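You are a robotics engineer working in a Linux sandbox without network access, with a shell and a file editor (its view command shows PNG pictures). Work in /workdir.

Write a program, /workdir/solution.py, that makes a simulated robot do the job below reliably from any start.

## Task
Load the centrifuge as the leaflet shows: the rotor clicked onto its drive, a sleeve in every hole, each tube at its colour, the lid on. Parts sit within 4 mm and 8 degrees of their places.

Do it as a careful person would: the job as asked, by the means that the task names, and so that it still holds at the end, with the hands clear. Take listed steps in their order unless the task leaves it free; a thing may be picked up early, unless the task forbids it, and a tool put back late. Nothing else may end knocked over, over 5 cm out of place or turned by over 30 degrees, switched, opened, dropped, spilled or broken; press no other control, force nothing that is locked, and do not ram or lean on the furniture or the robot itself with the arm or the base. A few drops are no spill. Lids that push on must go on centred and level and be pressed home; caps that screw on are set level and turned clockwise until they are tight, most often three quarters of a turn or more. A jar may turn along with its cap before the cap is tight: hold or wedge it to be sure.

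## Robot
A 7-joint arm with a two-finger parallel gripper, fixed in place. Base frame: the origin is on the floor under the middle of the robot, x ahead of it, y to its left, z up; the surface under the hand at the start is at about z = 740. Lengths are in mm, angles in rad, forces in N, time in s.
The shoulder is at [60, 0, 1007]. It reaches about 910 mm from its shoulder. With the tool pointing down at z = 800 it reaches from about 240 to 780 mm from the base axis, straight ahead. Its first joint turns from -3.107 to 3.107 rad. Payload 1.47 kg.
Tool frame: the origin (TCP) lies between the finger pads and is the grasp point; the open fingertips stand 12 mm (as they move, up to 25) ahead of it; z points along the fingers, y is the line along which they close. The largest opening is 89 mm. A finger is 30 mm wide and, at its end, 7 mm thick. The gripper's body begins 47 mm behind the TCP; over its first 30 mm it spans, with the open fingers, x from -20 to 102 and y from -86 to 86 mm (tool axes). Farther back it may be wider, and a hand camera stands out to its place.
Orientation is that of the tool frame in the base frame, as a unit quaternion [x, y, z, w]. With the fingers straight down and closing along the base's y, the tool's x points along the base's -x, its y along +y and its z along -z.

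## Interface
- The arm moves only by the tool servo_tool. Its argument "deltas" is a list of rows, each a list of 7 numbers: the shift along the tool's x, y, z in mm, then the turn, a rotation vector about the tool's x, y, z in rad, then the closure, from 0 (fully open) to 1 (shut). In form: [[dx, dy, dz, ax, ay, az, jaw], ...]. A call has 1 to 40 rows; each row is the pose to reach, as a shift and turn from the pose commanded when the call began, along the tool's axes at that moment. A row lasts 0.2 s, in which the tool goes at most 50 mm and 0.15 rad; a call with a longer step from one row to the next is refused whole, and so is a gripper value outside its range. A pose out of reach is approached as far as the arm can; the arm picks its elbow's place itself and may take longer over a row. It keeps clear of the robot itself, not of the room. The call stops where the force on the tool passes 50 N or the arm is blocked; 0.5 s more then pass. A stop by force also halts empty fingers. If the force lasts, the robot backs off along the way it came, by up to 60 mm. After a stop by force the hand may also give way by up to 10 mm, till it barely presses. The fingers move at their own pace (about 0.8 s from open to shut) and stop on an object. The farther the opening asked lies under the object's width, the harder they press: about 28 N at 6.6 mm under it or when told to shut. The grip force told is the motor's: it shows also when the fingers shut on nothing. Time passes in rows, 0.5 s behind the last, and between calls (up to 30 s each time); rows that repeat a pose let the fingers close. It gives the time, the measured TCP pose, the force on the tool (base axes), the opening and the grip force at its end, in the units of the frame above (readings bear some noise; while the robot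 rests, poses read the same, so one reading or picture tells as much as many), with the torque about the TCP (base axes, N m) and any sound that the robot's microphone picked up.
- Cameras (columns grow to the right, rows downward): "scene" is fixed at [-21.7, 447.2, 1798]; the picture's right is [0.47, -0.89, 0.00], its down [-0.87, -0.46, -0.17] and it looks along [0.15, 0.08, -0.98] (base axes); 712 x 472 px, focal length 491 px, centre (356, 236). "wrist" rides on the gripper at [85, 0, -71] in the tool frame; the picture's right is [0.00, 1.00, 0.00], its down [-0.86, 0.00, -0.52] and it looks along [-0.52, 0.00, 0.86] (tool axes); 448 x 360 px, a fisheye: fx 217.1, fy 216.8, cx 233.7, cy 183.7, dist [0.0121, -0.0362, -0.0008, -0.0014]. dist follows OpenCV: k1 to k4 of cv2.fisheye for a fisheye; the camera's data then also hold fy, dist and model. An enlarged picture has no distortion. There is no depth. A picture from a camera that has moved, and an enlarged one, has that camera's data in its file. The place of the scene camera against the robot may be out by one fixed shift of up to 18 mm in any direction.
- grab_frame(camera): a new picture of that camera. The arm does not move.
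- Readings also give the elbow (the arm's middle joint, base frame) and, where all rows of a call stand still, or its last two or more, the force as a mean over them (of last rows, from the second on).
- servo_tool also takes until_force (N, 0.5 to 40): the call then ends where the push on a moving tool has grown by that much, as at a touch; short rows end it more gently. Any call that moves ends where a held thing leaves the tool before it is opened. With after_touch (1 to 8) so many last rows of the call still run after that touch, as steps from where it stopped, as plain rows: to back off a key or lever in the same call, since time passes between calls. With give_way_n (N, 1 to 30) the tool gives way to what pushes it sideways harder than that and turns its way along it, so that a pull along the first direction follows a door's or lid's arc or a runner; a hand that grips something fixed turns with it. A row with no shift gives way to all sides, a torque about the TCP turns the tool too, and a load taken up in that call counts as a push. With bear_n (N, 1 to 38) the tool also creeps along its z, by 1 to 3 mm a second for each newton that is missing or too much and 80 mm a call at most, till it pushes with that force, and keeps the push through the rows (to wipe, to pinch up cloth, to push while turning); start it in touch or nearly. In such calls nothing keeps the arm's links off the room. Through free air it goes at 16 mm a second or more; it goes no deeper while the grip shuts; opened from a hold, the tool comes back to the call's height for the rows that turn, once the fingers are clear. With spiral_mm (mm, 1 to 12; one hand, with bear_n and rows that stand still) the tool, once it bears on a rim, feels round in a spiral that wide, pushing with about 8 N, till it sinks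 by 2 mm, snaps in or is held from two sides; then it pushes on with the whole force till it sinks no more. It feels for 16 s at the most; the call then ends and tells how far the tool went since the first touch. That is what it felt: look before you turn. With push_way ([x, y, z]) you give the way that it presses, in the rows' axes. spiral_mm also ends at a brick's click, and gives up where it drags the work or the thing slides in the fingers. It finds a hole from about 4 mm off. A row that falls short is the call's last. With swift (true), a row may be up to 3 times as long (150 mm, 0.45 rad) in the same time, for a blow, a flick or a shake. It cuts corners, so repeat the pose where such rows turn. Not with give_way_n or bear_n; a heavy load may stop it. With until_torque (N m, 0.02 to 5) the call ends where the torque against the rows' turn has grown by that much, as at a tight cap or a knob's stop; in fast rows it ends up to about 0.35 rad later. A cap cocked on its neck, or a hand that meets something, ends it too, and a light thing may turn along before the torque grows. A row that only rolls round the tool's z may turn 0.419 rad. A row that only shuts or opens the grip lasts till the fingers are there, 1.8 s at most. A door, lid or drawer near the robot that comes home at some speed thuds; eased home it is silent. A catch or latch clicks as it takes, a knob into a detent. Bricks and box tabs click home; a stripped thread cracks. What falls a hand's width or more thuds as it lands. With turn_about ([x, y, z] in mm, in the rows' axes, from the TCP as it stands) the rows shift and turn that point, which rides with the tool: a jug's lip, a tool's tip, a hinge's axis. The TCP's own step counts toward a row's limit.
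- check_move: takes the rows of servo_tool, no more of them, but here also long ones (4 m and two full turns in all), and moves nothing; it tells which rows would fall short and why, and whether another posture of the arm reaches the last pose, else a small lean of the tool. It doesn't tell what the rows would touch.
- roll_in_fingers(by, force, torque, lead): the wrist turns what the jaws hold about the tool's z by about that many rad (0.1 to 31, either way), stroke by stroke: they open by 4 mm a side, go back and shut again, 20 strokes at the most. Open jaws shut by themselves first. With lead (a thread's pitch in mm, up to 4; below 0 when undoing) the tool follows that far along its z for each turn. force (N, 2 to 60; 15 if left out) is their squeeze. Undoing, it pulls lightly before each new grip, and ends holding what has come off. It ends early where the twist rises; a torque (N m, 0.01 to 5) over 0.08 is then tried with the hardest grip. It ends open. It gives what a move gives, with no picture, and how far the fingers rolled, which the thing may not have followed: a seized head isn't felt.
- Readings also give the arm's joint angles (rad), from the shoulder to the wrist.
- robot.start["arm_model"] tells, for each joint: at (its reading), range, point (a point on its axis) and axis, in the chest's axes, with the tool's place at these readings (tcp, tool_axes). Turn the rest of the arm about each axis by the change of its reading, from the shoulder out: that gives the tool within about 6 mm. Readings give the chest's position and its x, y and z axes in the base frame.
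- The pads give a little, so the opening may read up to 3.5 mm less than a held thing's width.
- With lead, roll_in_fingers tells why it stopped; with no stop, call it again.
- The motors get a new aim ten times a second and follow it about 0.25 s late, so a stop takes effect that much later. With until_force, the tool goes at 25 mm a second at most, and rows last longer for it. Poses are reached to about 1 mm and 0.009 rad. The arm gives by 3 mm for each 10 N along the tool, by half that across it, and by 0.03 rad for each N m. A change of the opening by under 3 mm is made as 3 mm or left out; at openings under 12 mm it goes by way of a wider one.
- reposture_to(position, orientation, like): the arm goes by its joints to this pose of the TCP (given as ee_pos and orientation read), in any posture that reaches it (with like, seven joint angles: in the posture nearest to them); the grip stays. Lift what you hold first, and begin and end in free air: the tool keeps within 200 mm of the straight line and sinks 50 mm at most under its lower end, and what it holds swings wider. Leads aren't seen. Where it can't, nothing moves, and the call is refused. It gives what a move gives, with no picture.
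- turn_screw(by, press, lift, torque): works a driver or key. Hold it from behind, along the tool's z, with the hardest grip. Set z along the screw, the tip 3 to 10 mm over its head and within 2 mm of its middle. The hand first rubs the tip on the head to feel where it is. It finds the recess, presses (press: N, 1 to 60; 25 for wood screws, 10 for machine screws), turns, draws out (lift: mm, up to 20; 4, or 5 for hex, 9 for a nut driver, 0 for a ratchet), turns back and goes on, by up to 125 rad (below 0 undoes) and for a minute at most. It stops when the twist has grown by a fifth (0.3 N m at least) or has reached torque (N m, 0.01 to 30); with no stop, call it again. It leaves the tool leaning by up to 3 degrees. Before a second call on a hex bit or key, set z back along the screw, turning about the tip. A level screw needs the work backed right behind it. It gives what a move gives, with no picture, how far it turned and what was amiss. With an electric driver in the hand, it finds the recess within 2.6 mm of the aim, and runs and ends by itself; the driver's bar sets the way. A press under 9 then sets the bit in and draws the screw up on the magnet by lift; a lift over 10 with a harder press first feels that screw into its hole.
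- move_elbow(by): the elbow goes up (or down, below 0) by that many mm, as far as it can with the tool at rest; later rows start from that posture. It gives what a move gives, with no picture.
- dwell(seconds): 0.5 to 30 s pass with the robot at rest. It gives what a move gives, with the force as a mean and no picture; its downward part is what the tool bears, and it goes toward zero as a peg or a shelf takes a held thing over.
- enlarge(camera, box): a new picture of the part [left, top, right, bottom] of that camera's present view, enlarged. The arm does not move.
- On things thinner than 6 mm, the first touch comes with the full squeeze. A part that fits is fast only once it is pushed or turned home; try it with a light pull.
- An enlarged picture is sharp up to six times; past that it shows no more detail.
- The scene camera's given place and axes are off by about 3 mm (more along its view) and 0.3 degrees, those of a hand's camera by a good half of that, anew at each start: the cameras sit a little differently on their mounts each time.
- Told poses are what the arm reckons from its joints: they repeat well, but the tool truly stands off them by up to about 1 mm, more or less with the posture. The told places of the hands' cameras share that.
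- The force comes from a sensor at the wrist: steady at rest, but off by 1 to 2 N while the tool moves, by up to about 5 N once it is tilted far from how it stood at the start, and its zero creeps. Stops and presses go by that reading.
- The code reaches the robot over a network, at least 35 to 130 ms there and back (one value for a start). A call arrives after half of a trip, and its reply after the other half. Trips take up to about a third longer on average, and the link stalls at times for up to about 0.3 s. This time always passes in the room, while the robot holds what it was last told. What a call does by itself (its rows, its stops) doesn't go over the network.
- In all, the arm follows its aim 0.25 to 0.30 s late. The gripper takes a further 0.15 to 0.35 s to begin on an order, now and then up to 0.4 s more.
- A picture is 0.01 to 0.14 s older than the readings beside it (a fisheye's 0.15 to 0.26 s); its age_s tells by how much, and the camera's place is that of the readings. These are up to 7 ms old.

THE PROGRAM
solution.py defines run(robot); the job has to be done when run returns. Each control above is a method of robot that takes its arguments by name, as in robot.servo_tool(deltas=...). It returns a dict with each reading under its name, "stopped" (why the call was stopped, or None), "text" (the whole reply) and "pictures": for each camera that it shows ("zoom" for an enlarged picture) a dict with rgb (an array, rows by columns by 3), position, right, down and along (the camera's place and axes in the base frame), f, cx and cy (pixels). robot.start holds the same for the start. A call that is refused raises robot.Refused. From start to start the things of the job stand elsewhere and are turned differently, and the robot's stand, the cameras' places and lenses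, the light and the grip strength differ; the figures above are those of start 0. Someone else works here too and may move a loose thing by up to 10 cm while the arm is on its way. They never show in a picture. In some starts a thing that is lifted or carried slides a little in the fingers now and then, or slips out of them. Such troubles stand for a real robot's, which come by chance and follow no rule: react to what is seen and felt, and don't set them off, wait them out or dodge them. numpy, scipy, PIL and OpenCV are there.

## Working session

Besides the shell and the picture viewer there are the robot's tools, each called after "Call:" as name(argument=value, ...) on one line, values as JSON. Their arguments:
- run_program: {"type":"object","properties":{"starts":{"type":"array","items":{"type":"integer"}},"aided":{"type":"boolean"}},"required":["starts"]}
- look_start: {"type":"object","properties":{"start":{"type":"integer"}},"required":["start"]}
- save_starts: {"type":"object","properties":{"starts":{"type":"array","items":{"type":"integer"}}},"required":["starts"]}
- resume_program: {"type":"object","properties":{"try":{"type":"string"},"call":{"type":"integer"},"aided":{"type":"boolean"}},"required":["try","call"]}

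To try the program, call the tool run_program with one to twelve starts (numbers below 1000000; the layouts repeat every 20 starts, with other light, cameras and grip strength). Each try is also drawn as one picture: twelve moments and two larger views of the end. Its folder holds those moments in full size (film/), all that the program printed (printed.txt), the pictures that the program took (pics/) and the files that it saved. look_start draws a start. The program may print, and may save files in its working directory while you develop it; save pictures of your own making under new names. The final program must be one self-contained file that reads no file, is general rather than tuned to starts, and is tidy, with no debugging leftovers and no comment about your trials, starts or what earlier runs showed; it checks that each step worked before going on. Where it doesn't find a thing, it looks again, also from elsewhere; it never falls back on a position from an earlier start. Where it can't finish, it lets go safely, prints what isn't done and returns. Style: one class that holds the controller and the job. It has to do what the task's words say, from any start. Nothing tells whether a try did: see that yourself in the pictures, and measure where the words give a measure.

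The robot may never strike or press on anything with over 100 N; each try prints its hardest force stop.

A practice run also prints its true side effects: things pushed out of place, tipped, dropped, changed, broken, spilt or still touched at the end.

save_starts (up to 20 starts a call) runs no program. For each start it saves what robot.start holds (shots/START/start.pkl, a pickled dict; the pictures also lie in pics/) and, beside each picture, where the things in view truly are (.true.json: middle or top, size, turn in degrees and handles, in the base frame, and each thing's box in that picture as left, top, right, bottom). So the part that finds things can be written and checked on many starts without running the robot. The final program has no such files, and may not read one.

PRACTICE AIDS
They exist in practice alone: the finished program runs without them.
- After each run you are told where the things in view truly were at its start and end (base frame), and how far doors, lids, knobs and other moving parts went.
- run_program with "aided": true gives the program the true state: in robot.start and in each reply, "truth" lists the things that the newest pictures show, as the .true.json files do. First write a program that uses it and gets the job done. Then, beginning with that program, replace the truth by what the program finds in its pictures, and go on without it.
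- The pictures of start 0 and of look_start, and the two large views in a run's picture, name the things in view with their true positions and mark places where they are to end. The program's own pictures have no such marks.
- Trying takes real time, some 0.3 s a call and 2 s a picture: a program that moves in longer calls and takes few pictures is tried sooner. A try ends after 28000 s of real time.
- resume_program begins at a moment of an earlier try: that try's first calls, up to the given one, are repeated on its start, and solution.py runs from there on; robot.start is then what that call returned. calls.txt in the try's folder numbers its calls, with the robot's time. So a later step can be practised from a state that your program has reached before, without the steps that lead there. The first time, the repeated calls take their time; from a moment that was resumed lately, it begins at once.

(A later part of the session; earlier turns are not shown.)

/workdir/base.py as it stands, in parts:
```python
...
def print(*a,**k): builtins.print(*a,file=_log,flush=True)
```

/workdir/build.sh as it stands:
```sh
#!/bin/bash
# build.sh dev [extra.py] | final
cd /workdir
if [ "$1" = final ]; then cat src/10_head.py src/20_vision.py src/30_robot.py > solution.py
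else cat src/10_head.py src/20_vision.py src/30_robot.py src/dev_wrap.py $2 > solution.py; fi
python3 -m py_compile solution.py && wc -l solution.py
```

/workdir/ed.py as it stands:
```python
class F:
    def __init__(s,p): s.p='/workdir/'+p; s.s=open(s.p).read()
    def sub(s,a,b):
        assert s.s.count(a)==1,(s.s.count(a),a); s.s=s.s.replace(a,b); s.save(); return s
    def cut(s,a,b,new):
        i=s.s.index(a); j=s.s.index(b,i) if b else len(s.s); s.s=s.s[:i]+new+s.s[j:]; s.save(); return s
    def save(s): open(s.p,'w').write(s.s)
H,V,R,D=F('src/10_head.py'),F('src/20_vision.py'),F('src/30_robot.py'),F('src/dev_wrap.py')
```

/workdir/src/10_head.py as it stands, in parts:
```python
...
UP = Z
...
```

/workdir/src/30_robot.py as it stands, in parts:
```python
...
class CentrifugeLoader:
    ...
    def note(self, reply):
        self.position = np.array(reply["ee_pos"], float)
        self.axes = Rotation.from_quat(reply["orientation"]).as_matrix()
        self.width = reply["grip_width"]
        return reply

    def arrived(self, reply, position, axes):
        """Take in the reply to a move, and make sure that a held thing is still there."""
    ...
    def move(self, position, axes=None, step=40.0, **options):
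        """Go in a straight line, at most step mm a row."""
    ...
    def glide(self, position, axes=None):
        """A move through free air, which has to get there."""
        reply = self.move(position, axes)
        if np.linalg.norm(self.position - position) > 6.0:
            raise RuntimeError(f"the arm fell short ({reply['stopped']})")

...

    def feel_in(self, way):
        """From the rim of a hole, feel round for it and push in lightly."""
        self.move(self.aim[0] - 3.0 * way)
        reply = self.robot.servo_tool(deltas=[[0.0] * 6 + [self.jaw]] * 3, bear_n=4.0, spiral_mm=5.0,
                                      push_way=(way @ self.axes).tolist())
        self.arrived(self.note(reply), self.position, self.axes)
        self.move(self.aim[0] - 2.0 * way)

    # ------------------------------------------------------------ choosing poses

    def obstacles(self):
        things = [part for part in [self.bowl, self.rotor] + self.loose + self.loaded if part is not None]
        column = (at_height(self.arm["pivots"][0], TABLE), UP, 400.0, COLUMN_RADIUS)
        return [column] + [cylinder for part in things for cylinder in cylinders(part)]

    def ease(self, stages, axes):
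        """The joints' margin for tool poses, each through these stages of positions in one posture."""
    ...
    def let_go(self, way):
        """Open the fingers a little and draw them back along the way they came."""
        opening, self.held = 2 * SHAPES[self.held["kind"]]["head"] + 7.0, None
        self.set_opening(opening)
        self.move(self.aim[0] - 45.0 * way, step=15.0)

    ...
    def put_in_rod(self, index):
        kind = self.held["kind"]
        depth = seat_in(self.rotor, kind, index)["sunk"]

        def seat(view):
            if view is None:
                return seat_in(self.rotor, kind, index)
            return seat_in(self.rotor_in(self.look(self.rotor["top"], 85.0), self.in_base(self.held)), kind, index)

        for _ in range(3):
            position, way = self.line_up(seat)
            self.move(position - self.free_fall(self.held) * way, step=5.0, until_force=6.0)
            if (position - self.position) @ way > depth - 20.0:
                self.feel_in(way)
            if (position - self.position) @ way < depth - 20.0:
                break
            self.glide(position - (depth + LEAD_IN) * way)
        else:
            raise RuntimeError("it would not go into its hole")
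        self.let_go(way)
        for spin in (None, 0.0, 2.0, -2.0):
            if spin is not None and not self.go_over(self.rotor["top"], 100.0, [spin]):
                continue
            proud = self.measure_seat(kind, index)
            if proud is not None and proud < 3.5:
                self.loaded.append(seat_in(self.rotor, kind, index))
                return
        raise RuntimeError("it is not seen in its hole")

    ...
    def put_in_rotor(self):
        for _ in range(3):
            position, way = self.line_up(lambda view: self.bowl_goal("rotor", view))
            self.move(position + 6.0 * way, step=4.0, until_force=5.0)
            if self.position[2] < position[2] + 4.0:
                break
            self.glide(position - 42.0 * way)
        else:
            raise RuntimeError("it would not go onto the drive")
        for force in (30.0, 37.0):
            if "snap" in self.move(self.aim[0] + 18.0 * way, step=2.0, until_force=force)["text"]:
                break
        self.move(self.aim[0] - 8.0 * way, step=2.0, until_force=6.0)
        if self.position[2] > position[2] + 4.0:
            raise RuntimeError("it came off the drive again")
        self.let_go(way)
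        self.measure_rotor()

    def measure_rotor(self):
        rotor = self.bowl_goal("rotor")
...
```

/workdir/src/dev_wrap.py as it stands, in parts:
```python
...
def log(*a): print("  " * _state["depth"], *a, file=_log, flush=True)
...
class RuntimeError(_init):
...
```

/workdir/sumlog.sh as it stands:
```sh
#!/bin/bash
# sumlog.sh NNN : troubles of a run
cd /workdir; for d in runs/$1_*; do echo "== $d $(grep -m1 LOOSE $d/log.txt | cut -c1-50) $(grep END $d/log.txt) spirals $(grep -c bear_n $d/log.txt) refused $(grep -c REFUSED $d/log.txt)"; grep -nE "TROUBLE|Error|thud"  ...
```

```bash
cd /workdir && cat > tmp/exp.py <<'EOF'
def DEV_MAIN(job):
    job.jaw=1.0
    def sh(r): 
        job.note(r); job.aim=(job.position,job.axes); print(r['t'],r['ee_pos'],r['ft_force'],r['wrist_torque'],r['stopped'],[l for l in r['text'].split('\n') if 'heard' in l or 'went' in l])
    job.move(job.position+3*UP)
    sh(job.robot.servo_tool(deltas=[[0,0,0,0,0,0,1.0]]*3,bear_n=4,spiral_mm=3))
    for f in (15,24,30,36):
        sh(job.robot.servo_tool(deltas=[[0,0,0,0,0,0,1.0]]*6,bear_n=f))
    sh(job.robot.servo_tool(deltas=[[0,0,0,0,0,0,1.0]]*6,bear_n=1))
    sh(job.move(job.aim[0]+10*UP,step=2.0,until_force=6.0))
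EOF
./build.sh dev tmp/exp.py; for r in 017_start5 017_start6 018_start11 018_start15 018_start19; do echo == $r; grep -B12 -A3 bear_n runs/$r/log.txt | sed 's/  */ /g' | grep -E "servo|HELD|rotor|plan_pl" | cut -c1-210; done
```

```text
1239 solution.py
== 017_start5
 plan_placing(<sleeve [ 3. -0. 12.] ax[20 0 98]>, <sleeve [364. 549.2 858.9] ax[ 30 -30 -91]>) -> (4.94, [357.8 555.3 876.3], z[ 16 -16 -97]x-45) [0.0s]
 #84 servo t=131.5 p=[338.8, 574.8, 935.6] F=[0.5, 0.4, -0.1] w=25.2 
 HELD sleeve shift [ 0. -0.7 -5.5] turn [ 0.1 0.2 -0. ] pitch 12
 fit(pic88, <rotor [332.2 581. 857. ] ax[ 0 0 -100] yaw-45.0>) -> <rotor [332.2 581.2 857.2] ax[ 0 0 -100] yaw-45.1 s=1.00> [0.0s]
 #89 servo t=135.7 p=[339.2, 573.0, 930.3] F=[0.0, 0.1, -0.1] w=25.2 
 #90 servo t=137.8 p=[346.6, 565.7, 908.5] F=[0.4, 0.4, 0.4] w=25.2 {'until_force': 6.0} stopped in row 8: the force on the tool changed by as much as was aske 
 #91 servo t=138.7 p=[345.8, 567.2, 911.2] F=[0.2, 0.5, -0.3] w=25.2 
 #92 servo t=145.2 p=[359.0, 553.4, 872.8] F=[-0.2, 0.6, 0.5] w=25.2 {'bear_n': 4.0} stopped in row 3: it sank and bears again, or is held from two sides; 
 #93 servo t=146.1 p=[358.3, 554.7, 874.7] F=[0.1, 0.6, 0.3] w=25.2 
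 #94 servo t=147.7 p=[358.5, 554.5, 874.3] F=[0.0, 0.2, 0.0] w=33.2 
 #95 servo t=149.2 p=[344.3, 567.8, 915.6] F=[0.3, 0.3, 0.1] w=33.2 
== 017_start6
 plan_placing(<sleeve [ 2.5 -0. 11.6] ax[20 0 98]>, <sleeve [534.5 52.6 858.9] ax[ 37 -21 -91]>) -> (4.94, [527.2 56.7 876.5], z[ 18 -16 -97]x-15) [0.0s]
 #110 servo t=165.8 p=[503.9, 70.9, 935.0] F=[-0.1, 0.0, 0.2] w=25.5 
 HELD sleeve shift [-0.9 -0.3 0.5] turn [ 0.2 -0.4 -0. ] pitch 11
 fit(pic114, <rotor [495.6 75. 857. ] ax[ 0 0 -100] yaw90.0>) -> <rotor [495.4 75.2 856.8] ax[ 0 0 -100] yaw90.0 s=0.99> [0.0s]
 #115 servo t=169.1 p=[504.8, 70.4, 936.4] F=[-0.4, -0.2, 0.1] w=25.5 
 #116 servo t=171.3 p=[514.2, 64.5, 911.1] F=[-0.7, -0.3, 0.0] w=25.3 {'until_force': 6.0} stopped in row 8: the force on the tool changed by as much as was aske 
 #117 servo t=172.1 p=[513.2, 65.1, 914.1] F=[-0.1, -0.3, 0.1] w=25.3 
 #118 servo t=184.1 p=[528.1, 55.1, 872.8] F=[-1.4, 0.7, 0.9] w=25.3 {'bear_n': 4.0} stopped in row 3: it sank and bears again, or is held from two sides; 
 #119 servo t=184.9 p=[528.1, 55.3, 874.6] F=[-0.4, 0.9, -0.5] w=25.3 
 #120 servo t=186.5 p=[528.1, 55.3, 874.6] F=[-0.2, -0.3, 0.2] w=32.4 
 #121 servo t=187.9 p=[511.2, 65.1, 915.4] F=[-0.2, -0.3, 0.2] w=32.4 
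== 018_start11
 plan_placing(<sleeve [ 3.3 -0. 11.5] ax[20 0 98]>, <sleeve [534.3 247. 858.9] ax[ 37 21 -91]>) -> (4.94, [526.6 242.2 876.1], z[ 23 8 -97]x45) [0.0s]
 #121 servo t=165.6 p=[502.9, 228.7, 935.6] F=[0.4, 0.6, 0.1] w=25.1 
 HELD sleeve shift [-1.1 0.5 0.2] turn [-0.8 -0.5 0.2] pitch 11
 fit(pic125, <rotor [495.4 224.5 857. ] ax[ 0 0 -100] yaw90.0>) -> <rotor [495.4 224.5 856.8] ax[ 0 0 -100] yaw89.9 s=1.00> [0.0s]
 #126 servo t=168.6 p=[503.6, 229.9, 935.6] F=[-0.5, 0.0, 0.2] w=25.1 
 #127 servo t=170.6 p=[512.7, 235.4, 911.0] F=[-0.2, 0.4, -0.4] w=25.1 {'until_force': 6.0} stopped in row 8: the force on the tool changed by as much as was aske 
 #128 servo t=171.4 p=[512.0, 234.5, 913.8] F=[-0.5, 0.7, -0.1] w=25.1 
 #129 servo t=194.1 p=[527.4, 243.2, 872.1] F=[0.3, 0.4, 3.7] w=25.1 {'bear_n': 4.0} 
 #130 servo t=194.9 p=[527.2, 243.1, 872.4] F=[4.7, 2.1, 0.0] w=25.1 
 #131 servo t=196.9 p=[527.2, 243.1, 872.3] F=[0.2, 0.7, -0.3] w=33.3 
 #132 servo t=198.0 p=[507.5, 232.8, 911.0] F=[0.1, 0.3, -0.4] w=33.3 
== 018_start15
 plan_placing(<sleeve [ 2.7 0. 11.5] ax[20 0 98]>, <sleeve [265.4 576.2 858.9] ax[-30 30 -91]>) -> (4.94, [271.5 570.2 876.4], z[-13 21 -97]x150) [0.0s]
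 #159 servo t=243.5 p=[290.6, 551.3, 935.5] F=[0.6, -0.2, 0.0] w=25.2 
 HELD sleeve shift [-0.7 -1.3 -0.2] turn [-0.8 -0.4 0.1] pitch 11
 fit(pic163, <rotor [297.1 544.3 857. ] ax[ 0 0 -100] yaw-45.2>) -> <rotor [296.9 543.8 856.9] ax[ 0 0 -100] yaw-45.2 s=1.00> [0.0s]
 #164 servo t=246.8 p=[290.2, 551.8, 935.5] F=[0.1, -0.3, 0.5] w=25.2 
 #165 servo t=249.1 p=[283.4, 560.0, 910.6] F=[0.5, -0.4, -0.3] w=25.2 {'until_force': 6.0} stopped in row 8: the force on the tool changed by as much as was aske 
 #166 servo t=250.7 p=[283.4, 559.2, 912.5] F=[0.6, -0.5, -0.3] w=25.2 
 #167 servo t=272.5 p=[270.2, 571.6, 873.3] F=[2.3, -1.8, 4.3] w=25.2 {'bear_n': 4.0} 
 #168 servo t=273.3 p=[270.2, 571.6, 873.3] F=[2.2, -0.9, 3.1] w=25.2 
 #169 servo t=274.9 p=[269.3, 571.3, 872.9] F=[1.0, -0.6, 3.1] w=33.6 
 #170 servo t=276.1 p=[282.7, 557.1, 912.2] F=[0.1, 0.0, 0.0] w=33.1 
== 018_start19
 plan_placing(<sleeve [ 2.7 0. 12. ] ax[20 0 98]>, <sleeve [533.8 202.4 858.9] ax[ 37 -21 -91]>) -> (4.94, [526.4 206.6 876.4], z[ 18 -16 -97]x-15) [0.0s]
 #121 servo t=171.9 p=[502.2, 219.9, 935.0] F=[0.8, -0.1, -0.4] w=25.2 
 HELD sleeve shift [-0.1 1.3 0.8] turn [ 0. 0.2 -0. ] pitch 11
 fit(pic125, <rotor [494.8 224.8 857. ] ax[ 0 0 -100] yaw90.1>) -> <rotor [494.1 225. 856.8] ax[ 0 0 -100] yaw90.1 s=0.99> [0.0s]
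 #126 servo t=175.0 p=[502.7, 222.1, 936.0] F=[0.6, 0.1, -0.1] w=25.2 
 #127 servo t=177.1 p=[511.4, 216.3, 910.6] F=[0.4, 0.0, -0.4] w=25.2 {'until_force': 6.0} stopped in row 8: the force on the tool changed by as much as was aske 
 #128 servo t=177.9 p=[511.2, 216.5, 914.1] F=[0.3, -0.1, -0.6] w=25.2 
 #129 servo t=185.9 p=[526.2, 207.3, 872.4] F=[0.5, 0.4, 0.1] w=25.2 {'bear_n': 4.0} stopped in row 3: it sank and bears again, or is held from two sides; 
 #130 servo t=186.7 p=[525.2, 207.4, 874.3] F=[0.4, 0.1, -0.5] w=25.2 
 #131 servo t=188.3 p=[525.0, 207.5, 874.2] F=[0.5, 0.2, -0.3] w=33.1 
 #132 servo t=189.7 p=[508.8, 217.2, 914.6] F=[-0.2, 0.0, -0.6] w=33.1 
```

Call:
resume_program(try="runs/018_start11", call=48, aided=true)

```text
start 11: the program ran to its end; ended at 89 s after 9 calls; force stops 0; side effects: ce rotor is still touched; picture: runs/019_start11/film.png
truly, at the start (base frame, mm): tube sleeve middle [327.0, 208.0, 771.0], turned 161.0 degrees; red sample tube middle [576.0, 18.0, 785.0], turned -94.0 degrees; tube sleeve middle [336.0, 68.0, 771.0], turned 24.0 degrees; yellow sample tube middle [531.0, 67.0, 785.0], turned -94.0 degrees; tube sleeve middle [343.0, -47.0, 771.0], turned 85.0 degrees; blue sample tube middle [525.0, -25.0, 785.0], turned -94.0 degrees; tube sleeve middle [483.0, 70.0, 775.0], turned -94.0 degrees; red sample tube middle [528.0, 21.0, 785.0], turned -94.0 degrees; tube sleeve middle [480.0, 24.0, 775.0], turned -94.0 degrees; yellow sample tube middle [573.0, -28.0, 785.0], turned -94.0 degrees; tube sleeve middle [478.0, -22.0, 775.0], turned -94.0 degrees; blue sample tube middle [579.0, 64.0, 785.0], turned -94.0 degrees; centrifuge lid middle [610.0, 452.0, 777.0], turned -90.0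 degrees; centrifuge rotor middle [396.0, 447.0, 761.0], turned 77.0 degrees; centrifuge tube rack middle [504.0, 22.0, 755.0], turned -94.0 degrees; bench centrifuge middle [495.0, 225.0, 796.0], turned -90.0 degrees
truly, at the end (base frame, mm): tube sleeve middle [327.0, 208.0, 771.0], turned 161.0 degrees; red sample tube middle [576.0, 18.0, 785.0], turned -94.0 degrees; tube sleeve middle [336.0, 68.0, 771.0], turned 24.0 degrees; yellow sample tube middle [531.0, 67.0, 785.0], turned -94.0 degrees; tube sleeve middle [343.0, -47.0, 771.0], turned 85.0 degrees; blue sample tube middle [525.0, -25.0, 785.0], turned -94.0 degrees; tube sleeve middle [483.0, 70.0, 775.0], turned -94.0 degrees; red sample tube middle [528.0, 21.0, 785.0], turned -94.0 degrees; tube sleeve middle [480.0, 24.0, 775.0], turned -94.0 degrees; tube sleeve middle [478.0, -22.0, 775.0], turned -94.0 degrees; blue sample tube middle [579.0, 64.0, 785.0], turned -94.0 degrees; centrifuge lid middle [610.0, 452.0, 777.0], turned -90.0 degrees; centrifuge rotor middle [495.0, 225.0, 836.0], turned 90.0 degrees; bench centrifuge middle [495.0, 225.0, 796.0], turned -90.0 degrees; centrifuge tube rack middle [504.0, 22.0, 755.0], turned -94.0 degrees; leaflet middle [841.0, 298.0, 873.0], turned -89.0 degrees
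79.0 [495.3, 225.3, 866.9] [0.0, 0.4, -1.7] [-0.05, 0.03, 0.0] stopped in row 3: it sank and bears again, or is held from two sides; the commanded pose is now the measured one ['the tool went since the first touch: [-0.3, -0.1, -11.2]']
80.7 [495.7, 225.5, 866.7] [-6.7, -2.7, 12.7] [-0.17, 0.2, -0.05] None []
82.5 [495.7, 225.5, 866.6] [-10.8, -5.1, 21.5] [-0.22, 0.32, -0.05] None []
84.2 [495.5, 225.2, 865.5] [-14.6, -7.0, 27.6] [-0.29, 0.3, -0.06] None ['heard: snap']
86.0 [497.2, 225.2, 861.2] [-13.3, -7.4, 31.2] [-0.21, 0.27, 0.0] None []
87.7 [497.2, 225.1, 861.1] [4.1, 0.1, -1.8] [0.13, -0.25, 0.05] None []
89.0 [497.2, 225.1, 861.2] [4.2, 1.5, -4.0] [-0.01, -0.03, 0.0] stopped in row 4: the force on the tool changed by as much as was asked; the commanded pose now lies on the row's line, as far along as the tool got []
```

```bash
cd /workdir && cat > tmp/e.py <<'EOF'
from ed import *
R.cut('    def feel_in(self, way):','    # ------------------------------------------------------------ choosing poses','''    def bear(self, force, way, **options):
        """Creep along a way till the tool pushes with this force."""
        reply = self.robot.servo_tool(deltas=[[0.0] * 6 + [self.jaw]] * 6, bear_n=force,
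                                      push_way=(way @ self.axes).tolist(), **options)
        return self.arrived(self.note(reply), self.position, self.axes)

    def feel_in(self, way):
        """From the rim of a hole, feel round for it and push in lightly."""
        self.move(self.aim[0] - 3.0 * way)
        self.bear(4.0, way, spiral_mm=5.0)
        self.move(self.aim[0] - 2.0 * way)

''')
R.cut('''            self.move(position + 6.0 * way, step=4.0, until_force=5.0)''','''        self.let_go(way)
        self.measure_rotor()''','''            self.move(position + 6.0 * way, step=4.0, until_force=5.0)
            if self.position[2] > position[2] + 4.0:
                self.feel_in(way)
            if self.position[2] < position[2] + 5.0:
                break
            self.glide(position - 42.0 * way)
        else:
            raise RuntimeError("it would not go onto the drive")
        for force in (15.0, 26.0, 30.0, 34.0, 38.0):
            if "snap" in self.bear(force, way)["text"]:
                break
        self.bear(1.0, way)
        self.move(self.aim[0] - 10.0 * way, step=2.0, until_force=6.0)
        if self.position[2] > position[2] + 4.0:
            raise RuntimeError("it came off the drive again")
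''')
EOF
python3 tmp/e.py; cat > check.py <<'EOF'
import sys,re,glob,numpy as np
for d in sorted(sum([glob.glob(f'/workdir/runs/{a}_*') for a in sys.argv[1:]],[])):
    L=[l for l in open(d+'/log.txt') if 'TRUTH before lid' in l]
    if not L: print(d,'no lid step'); continue
    T=[(m[0].strip(),np.array(eval(m[1])),float(m[2]),float(m[3])) for m in re.findall(r'([a-z ]+) (\[[^\]]*\]) tilt([\d.]+) yaw([-\d.]+)',L[0].split('lid',1)[1])]
    ro=[t for t in T if 'rotor' in t[0]]
    if not ro: print(d,'rotor not in view',len(T)); continue
    c,yaw=ro[0][1],ro[0][3]; s=f'{d[14:]} rotor z{c[2]:.0f} '
    for k in ('sleeve','red','yellow','blue'):
        P=np.array([t[1]-[c[0],c[1],0] for t in T if k in t[0]])
        if not len(P): s+=f'| {k} none '; continue
        r=np.hypot(*P[:,:2].T); a=(np.degrees(np.arctan2(P[:,1],P[:,0]))-yaw+30)%180-30
        s+=f'| {k} {len(P)} r{r.min():.0f}-{r.max():.0f} z{P[:,2].min():.0f}-{P[:,2].max():.0f} '+('' if k=='sleeve' else f'a{np.round(a).astype(int)} ')
    print(s)
EOF
python3 check.py 017 018; grep -A3 "look_closely(<sleeve" runs/017_start5/log.txt | head -4 | cut -c1-200
```

```text
017_start10 rotor z836 | sleeve 6 r57-58 z830-831 | red 2 r52-52 z842-842 a[ 1 -1] | yellow 2 r52-52 z842-842 a[60 61] | blue 2 r52-53 z842-842 a[121 120] 
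017_start4 rotor z836 | sleeve 6 r58-58 z830-831 | red 2 r52-52 z842-842 a[ 0 -1] | yellow 2 r52-52 z842-842 a[61 61] | blue 2 r52-52 z842-842 a[120 120] 
017_start5 rotor z836 | sleeve 6 r57-58 z830-831 | red 2 r52-52 z842-842 a[-1  0] | yellow 2 r52-52 z842-842 a[60 61] | blue 2 r52-52 z842-842 a[119 120] 
017_start6 rotor z836 | sleeve 6 r57-58 z830-831 | red 2 r51-52 z842-842 a[0 0] | yellow 2 r52-52 z842-842 a[60 60] | blue 2 r51-52 z842-842 a[120 119] 
017_start8 rotor z836 | sleeve 6 r57-58 z830-831 | red 2 r52-52 z842-842 a[0 0] | yellow 2 r51-52 z842-842 a[60 61] | blue 2 r52-52 z842-842 a[120 121] 
017_start9 rotor z836 | sleeve 6 r57-58 z830-831 | red 2 r52-52 z842-842 a[0 0] | yellow 2 r51-52 z842-842 a[60 61] | blue 2 r52-52 z842-842 a[120 121] 
018_start11 rotor z836 | sleeve 6 r57-58 z830-831 | red 2 r51-52 z842-842 a[0 0] | yellow 2 r52-52 z842-842 a[60 60] | blue 2 r52-52 z842-842 a[120 120] 
018_start15 rotor z836 | sleeve 6 r57-58 z830-831 | red 2 r52-52 z842-842 a[-1  1] | yellow 2 r52-52 z842-842 a[60 60] | blue 2 r51-53 z842-842 a[119 120] 
018_start16 rotor z836 | sleeve 6 r57-58 z830-831 | red 2 r52-52 z842-842 a[-1  1] | yellow 2 r52-52 z842-842 a[60 61] | blue 2 r52-52 z842-842 a[120 120] 
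018_start18 rotor z836 | sleeve 6 r57-58 z830-831 | red 2 r51-52 z842-842 a[0 0] | yellow 2 r52-52 z842-842 a[58 61] | blue 2 r52-52 z842-842 a[120 119] 
018_start19 rotor z836 | sleeve 6 r57-58 z830-831 | red 2 r52-52 z842-842 a[0 0] | yellow 2 r52-52 z842-842 a[60 60] | blue 2 r51-52 z842-842 a[120 119] 
018_start34 rotor z836 | sleeve 6 r57-58 z830-830 | red 2 r52-52 z842-842 a[0 0] | yellow 2 r51-52 z842-842 a[61 60] | blue 2 r52-52 z842-842 a[120 120] 
     look_closely(<sleeve [417.8 395.  804. ] ax[   0    0 -100] s=1.00>)
       fit(pic78, <sleeve [415.8 391.  802. ] ax[   0    0 -100]>) -> <sleeve [415.9 391.6 802.1] ax[   0    0 -100] s=0.76> [0.0s]
       fit(pic78, <sleeve [417.8 395.  806. ] ax[   0    0 -100]>) -> <sleeve [417.8 394.9 806. ] ax[   0    0 -100] s=1.00> [0.0s]
       has_its_top(pic78, <sleeve [417.8 394.9 806. ] ax[   0    0 -100] s=1.00>) -> True [0.0s]
```

```bash
cd /workdir && ./build.sh dev
```

```text
1236 solution.py
```

Call:
run_program(starts=[32,52,25,39,30,101,102,103,107,113,117,120], aided=true)

```text
start 32: the program ran to its end; ended at 516 s after 365 calls; force stops 0; side effects: none; picture: runs/020_start32/film.png
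truly, at the start (base frame, mm): tube sleeve middle [453.0, 217.0, 771.0], turned 145.0 degrees; red sample tube middle [690.0, 84.0, 785.0], turned -87.0 degrees; tube sleeve middle [437.0, 119.0, 771.0], turned -42.0 degrees; yellow sample tube middle [640.0, 128.0, 785.0], turned -87.0 degrees; tube sleeve middle [490.0, 57.0, 771.0], turned -11.0 degrees; blue sample tube middle [645.0, 36.0, 785.0], turned -87.0 degrees; tube sleeve middle [592.0, 126.0, 775.0], turned -87.0 degrees; red sample tube middle [642.0, 82.0, 785.0], turned -87.0 degrees; tube sleeve middle [594.0, 80.0, 775.0], turned -87.0 degrees; yellow sample tube middle [693.0, 38.0, 785.0], turned -87.0 degrees; tube sleeve middle [597.0, 34.0, 775.0], turned -87.0 degrees; blue sample tube middle [688.0, 130.0, 785.0], turned -87.0 degrees; centrifuge lid middle [694.0, 490.0, 777.0], turned 91.0 degrees; centrifuge rotor middle [479.0, 486.0, 761.0], turned -95.0 degrees
truly, at the end (base frame, mm): centrifuge lid middle [595.0, 275.0, 882.0], turned 106.0 degrees; bench centrifuge middle [595.0, 275.0, 796.0], turned -90.0 degrees; centrifuge tube rack middle [617.0, 81.0, 755.0], turned -87.0 degrees; leaflet middle [953.0, 298.0, 873.0], turned -92.0 degrees; black banana plug middle [456.0, 614.0, 747.0], turned -90.0 degrees; black test lead middle [600.0, 636.0, 743.0]

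start 52: the program ran to its end; ended at 458 s after 336 calls; force stops 0; side effects: none; picture: runs/020_start52/film.png
truly, at the start (base frame, mm): tube sleeve middle [453.0, 217.0, 771.0], turned 145.0 degrees; red sample tube middle [690.0, 84.0, 785.0], turned -87.0 degrees; tube sleeve middle [437.0, 118.0, 771.0], turned -42.0 degrees; yellow sample tube middle [640.0, 128.0, 785.0], turned -87.0 degrees; tube sleeve middle [490.0, 57.0, 771.0], turned -11.0 degrees; blue sample tube middle [645.0, 36.0, 785.0], turned -87.0 degrees; tube sleeve middle [592.0, 125.0, 775.0], turned -87.0 degrees; red sample tube middle [642.0, 82.0, 785.0], turned -87.0 degrees; tube sleeve middle [594.0, 79.0, 775.0], turned -87.0 degrees; yellow sample tube middle [693.0, 38.0, 785.0], turned -87.0 degrees; tube sleeve middle [597.0, 33.0, 775.0], turned -87.0 degrees; blue sample tube middle [688.0, 130.0, 785.0], turned -87.0 degrees; centrifuge lid middle [694.0, 490.0, 777.0], turned 91.0 degrees; centrifuge rotor middle [479.0, 486.0, 761.0], turned -95.0 degrees; bench centrifuge middle [595.0, 275.0, 796.0], turned -90.0 degrees; black banana plug middle [457.0, 614.0, 747.0], turned -90.0 degrees
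truly, at the end (base frame, mm): centrifuge lid middle [596.0, 275.0, 882.0], turned 106.0 degrees; bench centrifuge middle [595.0, 275.0, 796.0], turned -90.0 degrees; centrifuge tube rack middle [618.0, 81.0, 755.0], turned -87.0 degrees; leaflet middle [953.0, 298.0, 873.0], turned -92.0 degrees; black banana plug middle [457.0, 614.0, 747.0], turned -90.0 degrees; black test lead middle [600.0, 636.0, 743.0]

start 25: the program ran to its end; ended at 494 s after 346 calls; force stops 0; side effects: none; picture: runs/020_start25/film.png
truly, at the start (base frame, mm): tube sleeve middle [237.0, 420.0, 771.0], turned -80.0 degrees; red sample tube middle [527.0, 489.0, 785.0], turned -49.0 degrees; tube sleeve middle [418.0, 394.0, 775.0], turned -49.0 degrees; yellow sample tube middle [461.0, 492.0, 785.0], turned -49.0 degrees; tube sleeve middle [317.0, 345.0, 771.0], turned -84.0 degrees; blue sample tube middle [521.0, 422.0, 785.0], turned -49.0 degrees; tube sleeve middle [424.0, 461.0, 775.0], turned -49.0 degrees; red sample tube middle [491.0, 457.0, 785.0], turned -49.0 degrees; tube sleeve middle [455.0, 426.0, 775.0], turned -49.0 degrees; yellow sample tube middle [557.0, 454.0, 785.0], turned -49.0 degrees; tube sleeve middle [485.0, 391.0, 775.0], turned -49.0 degrees; blue sample tube middle [497.0, 523.0, 785.0], turned -49.0 degrees; centrifuge lid middle [260.0, 797.0, 777.0], turned -43.0 degrees; centrifuge rotor middle [96.0, 653.0, 761.0], turned -30.0 degrees; black banana plug middle [-5.0, 722.0, 747.0], turned -45.0 degrees; black banana plug middle [-36.0, 753.0, 747.0], turned -45.0 degrees
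truly, at the end (base frame, mm): centrifuge lid middle [332.0, 581.0, 882.0], turned -58.0 degrees; centrifuge tube rack middle [472.0, 441.0, 755.0], turned -49.0 degrees; leaflet middle [576.0, 824.0, 873.0], turned -51.0 degrees; black banana plug middle [-5.0, 722.0, 747.0], turned -45.0 degrees; black test lead middle [81.0, 839.0, 743.0]

start 39: the program ran to its end; ended at 528 s after 357 calls; force stops 0; side effects: none; picture: runs/020_start39/film.png
truly, at the start (base frame, mm): tube sleeve middle [414.0, 68.0, 771.0], turned -120.0 degrees; red sample tube middle [591.0, 21.0, 785.0], turned -90.0 degrees; tube sleeve middle [346.0, 2.0, 771.0], turned -70.0 degrees; yellow sample tube middle [543.0, 67.0, 785.0], turned -90.0 degrees; tube sleeve middle [390.0, -61.0, 771.0], turned 17.0 degrees; blue sample tube middle [542.0, -25.0, 785.0], turned -90.0 degrees; tube sleeve middle [495.0, 67.0, 775.0], turned -90.0 degrees; red sample tube middle [543.0, 21.0, 785.0], turned -90.0 degrees; tube sleeve middle [495.0, 21.0, 775.0], turned -90.0 degrees; yellow sample tube middle [590.0, -25.0, 785.0], turned -90.0 degrees; tube sleeve middle [494.0, -25.0, 775.0], turned -90.0 degrees; blue sample tube middle [591.0, 67.0, 785.0], turned -90.0 degrees; centrifuge lid middle [599.0, 430.0, 777.0], turned -88.0 degrees; centrifuge rotor middle [370.0, 434.0, 761.0], turned -97.0 degrees; tin lid middle [460.0, -240.0, 757.0], turned -90.0 degrees; centrifuge tube rack middle [519.0, 21.0, 755.0], turned -90.0 degrees
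truly, at the end (base frame, mm): centrifuge lid middle [495.0, 226.0, 882.0], turned -88.0 degrees; bench centrifuge middle [495.0, 225.0, 796.0], turned -90.0 degrees; centrifuge tube rack middle [517.0, 21.0, 755.0], turned -90.0 degrees; leaflet middle [831.0, 251.0, 873.0], turned -86.0 degrees; black test lead middle [500.0, 586.0, 743.0]; black banana plug middle [356.0, 564.0, 747.0], turned -90.0 degrees

start 30: the program ran to its end; ended at 498 s after 377 calls; force stops 0; side effects: none; picture: runs/020_start30/film.png
truly, at the start (base frame, mm): tube sleeve middle [212.0, 331.0, 771.0], turned 0.0 degrees; red sample tube middle [580.0, 377.0, 785.0], turned -50.0 degrees; tube sleeve middle [470.0, 284.0, 775.0], turned -50.0 degrees; yellow sample tube middle [513.0, 381.0, 785.0], turned -50.0 degrees; tube sleeve middle [432.0, 230.0, 771.0], turned 82.0 degrees; blue sample tube middle [573.0, 311.0, 785.0], turned -50.0 degrees; tube sleeve middle [477.0, 350.0, 775.0], turned -50.0 degrees; red sample tube middle [543.0, 346.0, 785.0], turned -50.0 degrees; tube sleeve middle [506.0, 315.0, 775.0], turned -50.0 degrees; yellow sample tube middle [609.0, 342.0, 785.0], turned -50.0 degrees; tube sleeve middle [536.0, 280.0, 775.0], turned -50.0 degrees; blue sample tube middle [550.0, 412.0, 785.0], turned -50.0 degrees; centrifuge lid middle [250.0, 658.0, 777.0], turned -41.0 degrees; centrifuge rotor middle [112.0, 498.0, 761.0], turned -40.0 degrees; bench centrifuge middle [332.0, 438.0, 796.0], turned -45.0 degrees; centrifuge tube rack middle [525.0, 331.0, 755.0], turned -50.0 degrees
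truly, at the end (base frame, mm): centrifuge lid middle [333.0, 439.0, 882.0], turned -41.0 degrees; bench centrifuge middle [332.0, 438.0, 796.0], turned -45.0 degrees; centrifuge tube rack middle [524.0, 330.0, 755.0], turned -50.0 degrees; leaflet middle [604.0, 675.0, 873.0], turned -46.0 degrees; black test lead middle [81.0, 697.0, 743.0]; black banana plug middle [-5.0, 580.0, 747.0], turned -45.0 degrees

start 101: the program ran to its end; ended at 499 s after 354 calls; force stops 0; side effects: none; picture: runs/020_start101/film.png
truly, at the start (base frame, mm): tube sleeve middle [179.0, 389.0, 771.0], turned 16.0 degrees; red sample tube middle [507.0, 450.0, 785.0], turned -45.0 degrees; tube sleeve middle [259.0, 351.0, 771.0], turned -169.0 degrees; yellow sample tube middle [440.0, 449.0, 785.0], turned -45.0 degrees; tube sleeve middle [388.0, 255.0, 771.0], turned -141.0 degrees; blue sample tube middle [505.0, 384.0, 785.0], turned -45.0 degrees; tube sleeve middle [406.0, 415.0, 775.0], turned -45.0 degrees; red sample tube middle [473.0, 416.0, 785.0], turned -45.0 degrees; tube sleeve middle [439.0, 382.0, 775.0], turned -45.0 degrees; yellow sample tube middle [539.0, 417.0, 785.0], turned -45.0 degrees; tube sleeve middle [471.0, 350.0, 775.0], turned -45.0 degrees; blue sample tube middle [474.0, 483.0, 785.0], turned -45.0 degrees; centrifuge lid middle [212.0, 765.0, 777.0], turned -40.0 degrees; centrifuge rotor middle [52.0, 608.0, 761.0], turned -50.0 degrees; bench centrifuge middle [297.0, 544.0, 796.0], turned -45.0 degrees; black banana plug middle [-41.0, 686.0, 747.0], turned -45.0 degrees
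truly, at the end (base frame, mm): centrifuge lid middle [297.0, 545.0, 882.0], turned -40.0 degrees; bench centrifuge middle [297.0, 544.0, 796.0], turned -45.0 degrees; centrifuge tube rack middle [455.0, 399.0, 755.0], turned -45.0 degrees; leaflet middle [521.0, 840.0, 873.0], turned -46.0 degrees; black test lead middle [45.0, 803.0, 743.0]; black banana plug middle [-41.0, 686.0, 747.0], turned -45.0 degrees

start 102: the program ran to its end; ended at 518 s after 364 calls; force stops 0; side effects: none; picture: runs/020_start102/film.png
truly, at the start (base frame, mm): tube sleeve middle [287.0, 402.0, 771.0], turned -14.0 degrees; red sample tube middle [554.0, 524.0, 785.0], turned -45.0 degrees; tube sleeve middle [399.0, 362.0, 771.0], turned -161.0 degrees; yellow sample tube middle [488.0, 523.0, 785.0], turned -45.0 degrees; tube sleeve middle [404.0, 276.0, 771.0], turned 34.0 degrees; blue sample tube middle [553.0, 457.0, 785.0], turned -45.0 degrees; tube sleeve middle [454.0, 489.0, 775.0], turned -45.0 degrees; red sample tube middle [520.0, 490.0, 785.0], turned -45.0 degrees; tube sleeve middle [486.0, 456.0, 775.0], turned -45.0 degrees; yellow sample tube middle [587.0, 491.0, 785.0], turned -45.0 degrees; tube sleeve middle [460.0, 328.0, 771.0], turned -149.0 degrees; blue sample tube middle [522.0, 556.0, 785.0], turned -45.0 degrees; centrifuge lid middle [269.0, 799.0, 777.0], turned -45.0 degrees; centrifuge rotor middle [106.0, 660.0, 761.0], turned -146.0 degrees; bench centrifuge middle [332.0, 580.0, 796.0], turned -45.0 degrees; centrifuge tube rack middle [503.0, 473.0, 755.0], turned -45.0 degrees
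truly, at the end (base frame, mm): centrifuge lid middle [333.0, 581.0, 882.0], turned -60.0 degrees; bench centrifuge middle [332.0, 580.0, 796.0], turned -45.0 degrees; centrifuge tube rack middle [503.0, 472.0, 755.0], turned -45.0 degrees; leaflet middle [592.0, 793.0, 873.0], turned -48.0 degrees; black banana plug middle [-5.0, 722.0, 747.0], turned -45.0 degrees; black test lead middle [81.0, 839.0, 743.0]

start 103: the program ran to its end; ended at 458 s after 334 calls; force stops 0; side effects: none; picture: runs/020_start103/film.png
truly, at the start (base frame, mm): tube sleeve middle [273.0, 309.0, 771.0], turned -135.0 degrees; red sample tube middle [498.0, 453.0, 785.0], turned -46.0 degrees; tube sleeve middle [364.0, 280.0, 771.0], turned 82.0 degrees; yellow sample tube middle [431.0, 453.0, 785.0], turned -46.0 degrees; tube sleeve middle [383.0, 204.0, 771.0], turned -33.0 degrees; blue sample tube middle [495.0, 387.0, 785.0], turned -46.0 degrees; tube sleeve middle [396.0, 420.0, 775.0], turned -46.0 degrees; red sample tube middle [463.0, 420.0, 785.0], turned -46.0 degrees; tube sleeve middle [428.0, 387.0, 775.0], turned -46.0 degrees; yellow sample tube middle [529.0, 420.0, 785.0], turned -46.0 degrees; tube sleeve middle [460.0, 354.0, 775.0], turned -46.0 degrees; blue sample tube middle [466.0, 486.0, 785.0], turned -46.0 degrees; centrifuge lid middle [216.0, 767.0, 777.0], turned 130.0 degrees; centrifuge rotor middle [60.0, 613.0, 761.0], turned -49.0 degrees; bench centrifuge middle [297.0, 544.0, 796.0], turned -45.0 degrees; centrifuge tube rack middle [446.0, 403.0, 755.0], turned -46.0 degrees
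truly, at the end (base frame, mm): centrifuge lid middle [297.0, 545.0, 882.0], turned 131.0 degrees; bench centrifuge middle [297.0, 544.0, 796.0], turned -45.0 degrees; centrifuge tube rack middle [445.0, 403.0, 755.0], turned -46.0 degrees; leaflet middle [574.0, 770.0, 873.0], turned -46.0 degrees; black test lead middle [45.0, 803.0, 743.0]; black banana plug middle [-41.0, 686.0, 747.0], turned -45.0 degrees

start 107: the program ran to its end; ended at 550 s after 404 calls; force stops 0; side effects: none; picture: runs/020_start107/film.png
truly, at the start (base frame, mm): tube sleeve middle [233.0, 378.0, 771.0], turned -105.0 degrees; red sample tube middle [556.0, 447.0, 785.0], turned -52.0 degrees; tube sleeve middle [385.0, 317.0, 771.0], turned -16.0 degrees; yellow sample tube middle [489.0, 453.0, 785.0], turned -52.0 degrees; tube sleeve middle [298.0, 297.0, 771.0], turned 37.0 degrees; blue sample tube middle [546.0, 381.0, 785.0], turned -52.0 degrees; tube sleeve middle [452.0, 423.0, 775.0], turned -52.0 degrees; red sample tube middle [518.0, 417.0, 785.0], turned -52.0 degrees; tube sleeve middle [480.0, 387.0, 775.0], turned -52.0 degrees; yellow sample tube middle [584.0, 411.0, 785.0], turned -52.0 degrees; tube sleeve middle [509.0, 351.0, 775.0], turned -52.0 degrees; blue sample tube middle [527.0, 483.0, 785.0], turned -52.0 degrees; centrifuge lid middle [235.0, 726.0, 777.0], turned -50.0 degrees; centrifuge rotor middle [79.0, 578.0, 761.0], turned -42.0 degrees; tin lid middle [636.0, 156.0, 757.0], turned -45.0 degrees
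truly, at the end (base frame, mm): centrifuge lid middle [333.0, 510.0, 882.0], turned -50.0 degrees; bench centrifuge middle [332.0, 509.0, 796.0], turned -45.0 degrees; centrifuge tube rack middle [499.0, 402.0, 755.0], turned -52.0 degrees; leaflet middle [560.0, 781.0, 873.0], turned -48.0 degrees; black test lead middle [81.0, 768.0, 743.0]; black banana plug middle [-5.0, 651.0, 747.0], turned -45.0 degrees

start 113: the program ran to its end; ended at 470 s after 349 calls; force stops 0; side effects: none; picture: runs/020_start113/film.png
truly, at the start (base frame, mm): tube sleeve middle [304.0, -34.0, 771.0], turned -177.0 degrees; red sample tube middle [535.0, -146.0, 785.0], turned -91.0 degrees; tube sleeve middle [391.0, -143.0, 775.0], turned -91.0 degrees; yellow sample tube middle [487.0, -99.0, 785.0], turned -91.0 degrees; tube sleeve middle [259.0, -97.0, 771.0], turned 15.0 degrees; blue sample tube middle [486.0, -191.0, 785.0], turned -91.0 degrees; tube sleeve middle [439.0, -98.0, 775.0], turned -91.0 degrees; red sample tube middle [487.0, -145.0, 785.0], turned -91.0 degrees; tube sleeve middle [439.0, -144.0, 775.0], turned -91.0 degrees; yellow sample tube middle [534.0, -192.0, 785.0], turned -91.0 degrees; tube sleeve middle [438.0, -190.0, 775.0], turned -91.0 degrees; blue sample tube middle [535.0, -100.0, 785.0], turned -91.0 degrees; centrifuge lid middle [575.0, 291.0, 777.0], turned -90.0 degrees; centrifuge rotor middle [352.0, 294.0, 761.0], turned -100.0 degrees; bench centrifuge middle [445.0, 75.0, 796.0], turned -90.0 degrees; centrifuge tube rack middle [463.0, -145.0, 755.0], turned -91.0 degrees
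truly, at the end (base frame, mm): centrifuge lid middle [446.0, 75.0, 882.0], turned -90.0 degrees; bench centrifuge middle [445.0, 75.0, 796.0], turned -90.0 degrees; centrifuge tube rack middle [462.0, -144.0, 755.0], turned -91.0 degrees; leaflet middle [791.0, 111.0, 873.0], turned -88.0 degrees; black test lead middle [450.0, 436.0, 743.0]; black banana plug middle [306.0, 414.0, 747.0], turned -90.0 degrees

start 117: the program ran to its end; ended at 482 s after 346 calls; force stops 0; side effects: none; picture: runs/020_start117/film.png
truly, at the start (base frame, mm): tube sleeve middle [246.0, -209.0, 771.0], turned 174.0 degrees; red sample tube middle [351.0, -436.0, 785.0], turned -134.0 degrees; tube sleeve middle [190.0, -289.0, 771.0], turned 54.0 degrees; yellow sample tube middle [348.0, -370.0, 785.0], turned -134.0 degrees; tube sleeve middle [138.0, -363.0, 771.0], turned 81.0 degrees; blue sample tube middle [284.0, -436.0, 785.0], turned -134.0 degrees; tube sleeve middle [314.0, -336.0, 775.0], turned -134.0 degrees; red sample tube middle [316.0, -403.0, 785.0], turned -134.0 degrees; tube sleeve middle [282.0, -369.0, 775.0], turned -134.0 degrees; yellow sample tube middle [319.0, -469.0, 785.0], turned -134.0 degrees; tube sleeve middle [218.0, -450.0, 771.0], turned -65.0 degrees; blue sample tube middle [383.0, -403.0, 785.0], turned -134.0 degrees; centrifuge lid middle [674.0, -180.0, 777.0], turned -135.0 degrees; centrifuge rotor middle [512.0, -46.0, 761.0], turned 43.0 degrees; tin lid middle [85.0, -566.0, 757.0], turned -135.0 degrees; centrifuge tube rack middle [299.0, -386.0, 755.0], turned -134.0 degrees
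truly, at the end (base frame, mm): centrifuge lid middle [439.0, -262.0, 882.0], turned -135.0 degrees; bench centrifuge middle [438.0, -262.0, 796.0], turned -135.0 degrees; centrifuge tube rack middle [299.0, -386.0, 755.0], turned -134.0 degrees; leaflet middle [652.0, -513.0, 873.0], turned -138.0 degrees; black test lead middle [697.0, -10.0, 743.0]; black banana plug middle [580.0, 76.0, 747.0], turned -135.0 degrees

start 120: the program ran to its end; ended at 307 s after 228 calls; force stops 0; side effects: ce sleeve on the floor; picture: runs/020_start120/film.png
truly, at the start (base frame, mm): tube sleeve middle [83.0, 431.0, 771.0], turned 155.0 degrees; red sample tube middle [394.0, 480.0, 785.0], turned -52.0 degrees; tube sleeve middle [211.0, 362.0, 771.0], turned 30.0 degrees; yellow sample tube middle [328.0, 487.0, 785.0], turned -52.0 degrees; tube sleeve middle [189.0, 314.0, 771.0], turned -136.0 degrees; blue sample tube middle [384.0, 414.0, 785.0], turned -52.0 degrees; tube sleeve middle [290.0, 458.0, 775.0], turned -52.0 degrees; red sample tube middle [356.0, 451.0, 785.0], turned -52.0 degrees; tube sleeve middle [318.0, 421.0, 775.0], turned -52.0 degrees; yellow sample tube middle [422.0, 444.0, 785.0], turned -52.0 degrees; tube sleeve middle [346.0, 385.0, 775.0], turned -52.0 degrees; blue sample tube middle [366.0, 516.0, 785.0], turned -52.0 degrees; centrifuge lid middle [112.0, 808.0, 777.0], turned -48.0 degrees; centrifuge rotor middle [-45.0, 658.0, 761.0], turned -132.0 degrees; centrifuge tube rack middle [337.0, 436.0, 755.0], turned -52.0 degrees; bench centrifuge middle [191.0, 580.0, 796.0], turned -45.0 degrees
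truly, at the end (base frame, mm): tube sleeve middle [-344.0, 67.0, 12.0], turned 165.0 degrees; red sample tube middle [394.0, 480.0, 785.0], turned -52.0 degrees; tube sleeve middle [176.0, 524.0, 830.0], turned 44.0 degrees; yellow sample tube middle [328.0, 487.0, 785.0], turned -52.0 degrees; tube sleeve middle [206.0, 635.0, 830.0], turned 163.0 degrees; blue sample tube middle [384.0, 414.0, 785.0], turned -52.0 degrees; tube sleeve middle [135.0, 565.0, 830.0], turned 162.0 degrees; red sample tube middle [356.0, 451.0, 785.0], turned -52.0 degrees; tube sleeve middle [232.0, 539.0, 830.0], turned -59.0 degrees; yellow sample tube middle [422.0, 444.0, 785.0], turned -52.0 degrees; tube sleeve middle [150.0, 620.0, 830.0], turned -115.0 degrees; blue sample tube middle [366.0, 516.0, 785.0], turned -52.0 degrees; centrifuge lid middle [112.0, 808.0, 777.0], turned -48.0 degrees; centrifuge rotor middle [191.0, 580.0, 836.0], turned -45.0 degrees; bench centrifuge middle [191.0, 580.0, 796.0], turned -45.0 degrees; leaflet middle [407.0, 860.0, 873.0], turned -50.0 degrees
Not done: the sleeves, the red tubes, the yellow tubes, the blue tubes, the lid; no sleeve was found within reach.
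```

```bash
cd /workdir && ./sumlog.sh 020; python3 check.py 020 | cut -c1-150; for r in 020_start120 020_start32 020_start107; do echo == $r; grep -B9 -A3 -m1 "left the fingers" runs/$r/log.txt | sed 's/  */ /g' | cut -c1-200; done
```

```text
== runs/020_start101  LOOSE 14 camera_error [-0.5  1.1  6. ] bowl <bowl  END t 498.6 calls 353 spirals 6 refused 1
== runs/020_start102  LOOSE 16 camera_error [ 0.1 -0.2  2.1] bowl <bowl  END t 518.0 calls 363 spirals 5 refused 1
541: !!!!!! TROUBLE it is not where it was
== runs/020_start103  LOOSE 14 camera_error [ 0.8 -0.4 -2.4] bowl <bowl  END t 458.3 calls 334 spirals 4 refused 0
== runs/020_start107  LOOSE 15 camera_error [-0.8 -0.7 -1.6] bowl <bowl  END t 550.0 calls 402 spirals 4 refused 2
75: !!!!!! TROUBLE it is not where it was
219: !!!!!! TROUBLE the fingers touched something on the way down
578: !!!!!! TROUBLE the arm found no way there
== runs/020_start113  LOOSE 15 camera_error [ 2.4  2.5 -1.8] bowl <bowl  END t 470.0 calls 349 spirals 4 refused 0
== runs/020_start117  LOOSE 15 camera_error [-0.1 -1.   1.8] bowl <bowl  END t 482.2 calls 346 spirals 6 refused 0
== runs/020_start120  LOOSE 14 camera_error [ 0.2 -0.7 -0.8] bowl <bowl  END t 306.7 calls 228 spirals 5 refused 0
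227: #143 servo t=204.4 p=[83.7, 431.1, 971.1] F=[0.5, 0.1, -0.1] w=0.0 stopped in row 4: the held thing left the tool; the commanded pose is heard: thud 
228: !!!!!! TROUBLE it left the fingers
231: #144 servo t=206.5 p=[83.7, 431.0, 970.9] F=[0.6, -0.1, 0.1] w=40.0 heard: thud, thud 
== runs/020_start25  LOOSE 15 camera_error [ 1.  -0.3 -2. ] bowl <bowl  END t 494.1 calls 345 spirals 6 refused 1
== runs/020_start30  LOOSE 14 camera_error [-1.3  0.6 -1.3] bowl <bowl  END t 497.6 calls 377 spirals 4 refused 0
113: !!!!!! TROUBLE the fingers touched something on the way down
== runs/020_start32  LOOSE 14 camera_error [-0.4  1.2  0.3] bowl <bowl  END t 516.2 calls 364 spirals 5 refused 1
212: !!!!!! TROUBLE the arm fell short (None)
== runs/020_start39  LOOSE 16 camera_error [ 0.2 -0.1  0. ] bowl <bowl  END t 527.5 calls 357 spirals 7 refused 0
76: !!!!!! TROUBLE it is not where it was
== runs/020_start52  LOOSE 15 camera_error [-0.9  0.5  1. ] bowl <bowl  END t 458.0 calls 335 spirals 4 refused 1
020_start101 rotor z836 | sleeve 6 r57-58 z830-831 | red 2 r51-52 z842-842 a[0 0] | yellow 2 r52-52 z842-842 a[60 61] | blue 2 r52-53 z842-842 a[120 1
020_start102 rotor z836 | sleeve 6 r57-58 z830-831 | red 2 r51-52 z842-842 a[0 0] | yellow 2 r52-52 z842-842 a[60 60] | blue 2 r52-52 z842-842 a[119 1
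020_start103 rotor z836 | sleeve 6 r57-58 z830-831 | red 2 r52-52 z842-842 a[1 0] | yellow 2 r52-52 z842-842 a[60 61] | blue 2 r52-52 z842-842 a[120 1
020_start107 rotor z836 | sleeve 6 r57-58 z830-831 | red 2 r52-52 z842-842 a[-1  1] | yellow 2 r52-52 z842-842 a[60 61] | blue 2 r52-52 z842-842 a[119
020_start113 rotor z836 | sleeve 6 r57-58 z830-831 | red 2 r52-52 z842-842 a[0 0] | yellow 2 r51-52 z842-842 a[61 60] | blue 2 r51-52 z842-842 a[119 1
020_start117 rotor z836 | sleeve 6 r57-58 z830-831 | red 2 r51-52 z842-842 a[0 0] | yellow 2 r52-52 z842-842 a[61 60] | blue 2 r52-52 z842-842 a[120 1
/workdir/runs/020_start120 no lid step
020_start25 rotor z836 | sleeve 6 r57-58 z830-831 | red 2 r51-52 z842-842 a[0 0] | yellow 2 r52-52 z842-842 a[61 60] | blue 2 r52-52 z842-842 a[120 12
020_start30 rotor z836 | sleeve 6 r57-58 z830-831 | red 2 r52-52 z842-842 a[ 1 -1] | yellow 2 r52-53 z842-842 a[59 60] | blue 2 r52-52 z842-842 a[119 
020_start32 rotor z836 | sleeve 6 r57-58 z830-831 | red 2 r51-52 z842-842 a[0 0] | yellow 2 r52-52 z842-842 a[60 60] | blue 2 r52-52 z842-842 a[120 12
020_start39 rotor z836 | sleeve 6 r57-58 z830-831 | red 2 r52-52 z842-842 a[0 0] | yellow 2 r52-52 z842-842 a[60 60] | blue 2 r52-52 z842-842 a[120 12
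020_start52 rotor z836 | sleeve 6 r58-58 z830-831 | red 2 r52-52 z842-842 a[0 0] | yellow 2 r52-52 z842-842 a[60 60] | blue 2 r52-52 z842-842 a[120 12
== 020_start120
 look_closely(<sleeve [ 82.1 430.5 803.9] ax[ 0 0 -100] s=0.88>)
 fit(pic139, <sleeve [ 83.1 431.5 802. ] ax[ 0 0 -100]>) -> <sleeve [ 83.4 431.2 801.8] ax[ 0 0 -100] s=0.99> [0.0s]
 fit(pic139, <sleeve [ 80.1 429.5 806. ] ax[ 0 0 -100]>) -> <sleeve [ 80.3 429.4 805.8] ax[ 0 0 -100] s=0.68> [0.0s]
 has_its_top(pic139, <sleeve [ 83.4 431.2 801.8] ax[ 0 0 -100] s=0.99>) -> True [0.0s]
 -> <sleeve [ 83.4 431.2 801.8] ax[ 0 0 -100] s=0.99>
 #140 servo t=199.5 p=[84.1, 431.2, 813.5] F=[0.3, 0.0, 0.2] w=39.2 {'until_force': 5.0} 
 #141 servo t=201.3 p=[83.0, 431.2, 813.4] F=[0.3, 0.1, 0.3] w=26.0 
 #142 servo t=202.6 p=[83.0, 430.9, 848.7] F=[0.0, -0.2, -0.2] w=26.0 
 #143 servo t=204.4 p=[83.7, 431.1, 971.1] F=[0.5, 0.1, -0.1] w=0.0 stopped in row 4: the held thing left the tool; the commanded pose is heard: thud 
 !!!!!! TROUBLE it left the fingers
 pick_up(sleeve, <sleeve [159.3 611.2 858.9] ax[-30 30 -91]>)
 plan_grasp(<sleeve [345.9 383.4 803.8] ax[ 0 0 -100] s=0.86>, <sleeve [159.3 611.2 858.9] ax[-30 30 -91]>) -> (4.94, <sleeve [ 2.8 0. 11.6] ax[20 0 98]>, [346.3 383.6 815.7], z[ 17 10 -98]x-150) [0.0
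 #144 servo t=206.5 p=[83.7, 431.0, 970.9] F=[0.6, -0.1, 0.1] w=40.0 heard: thud, thud 
== 020_start32
== 020_start107
```

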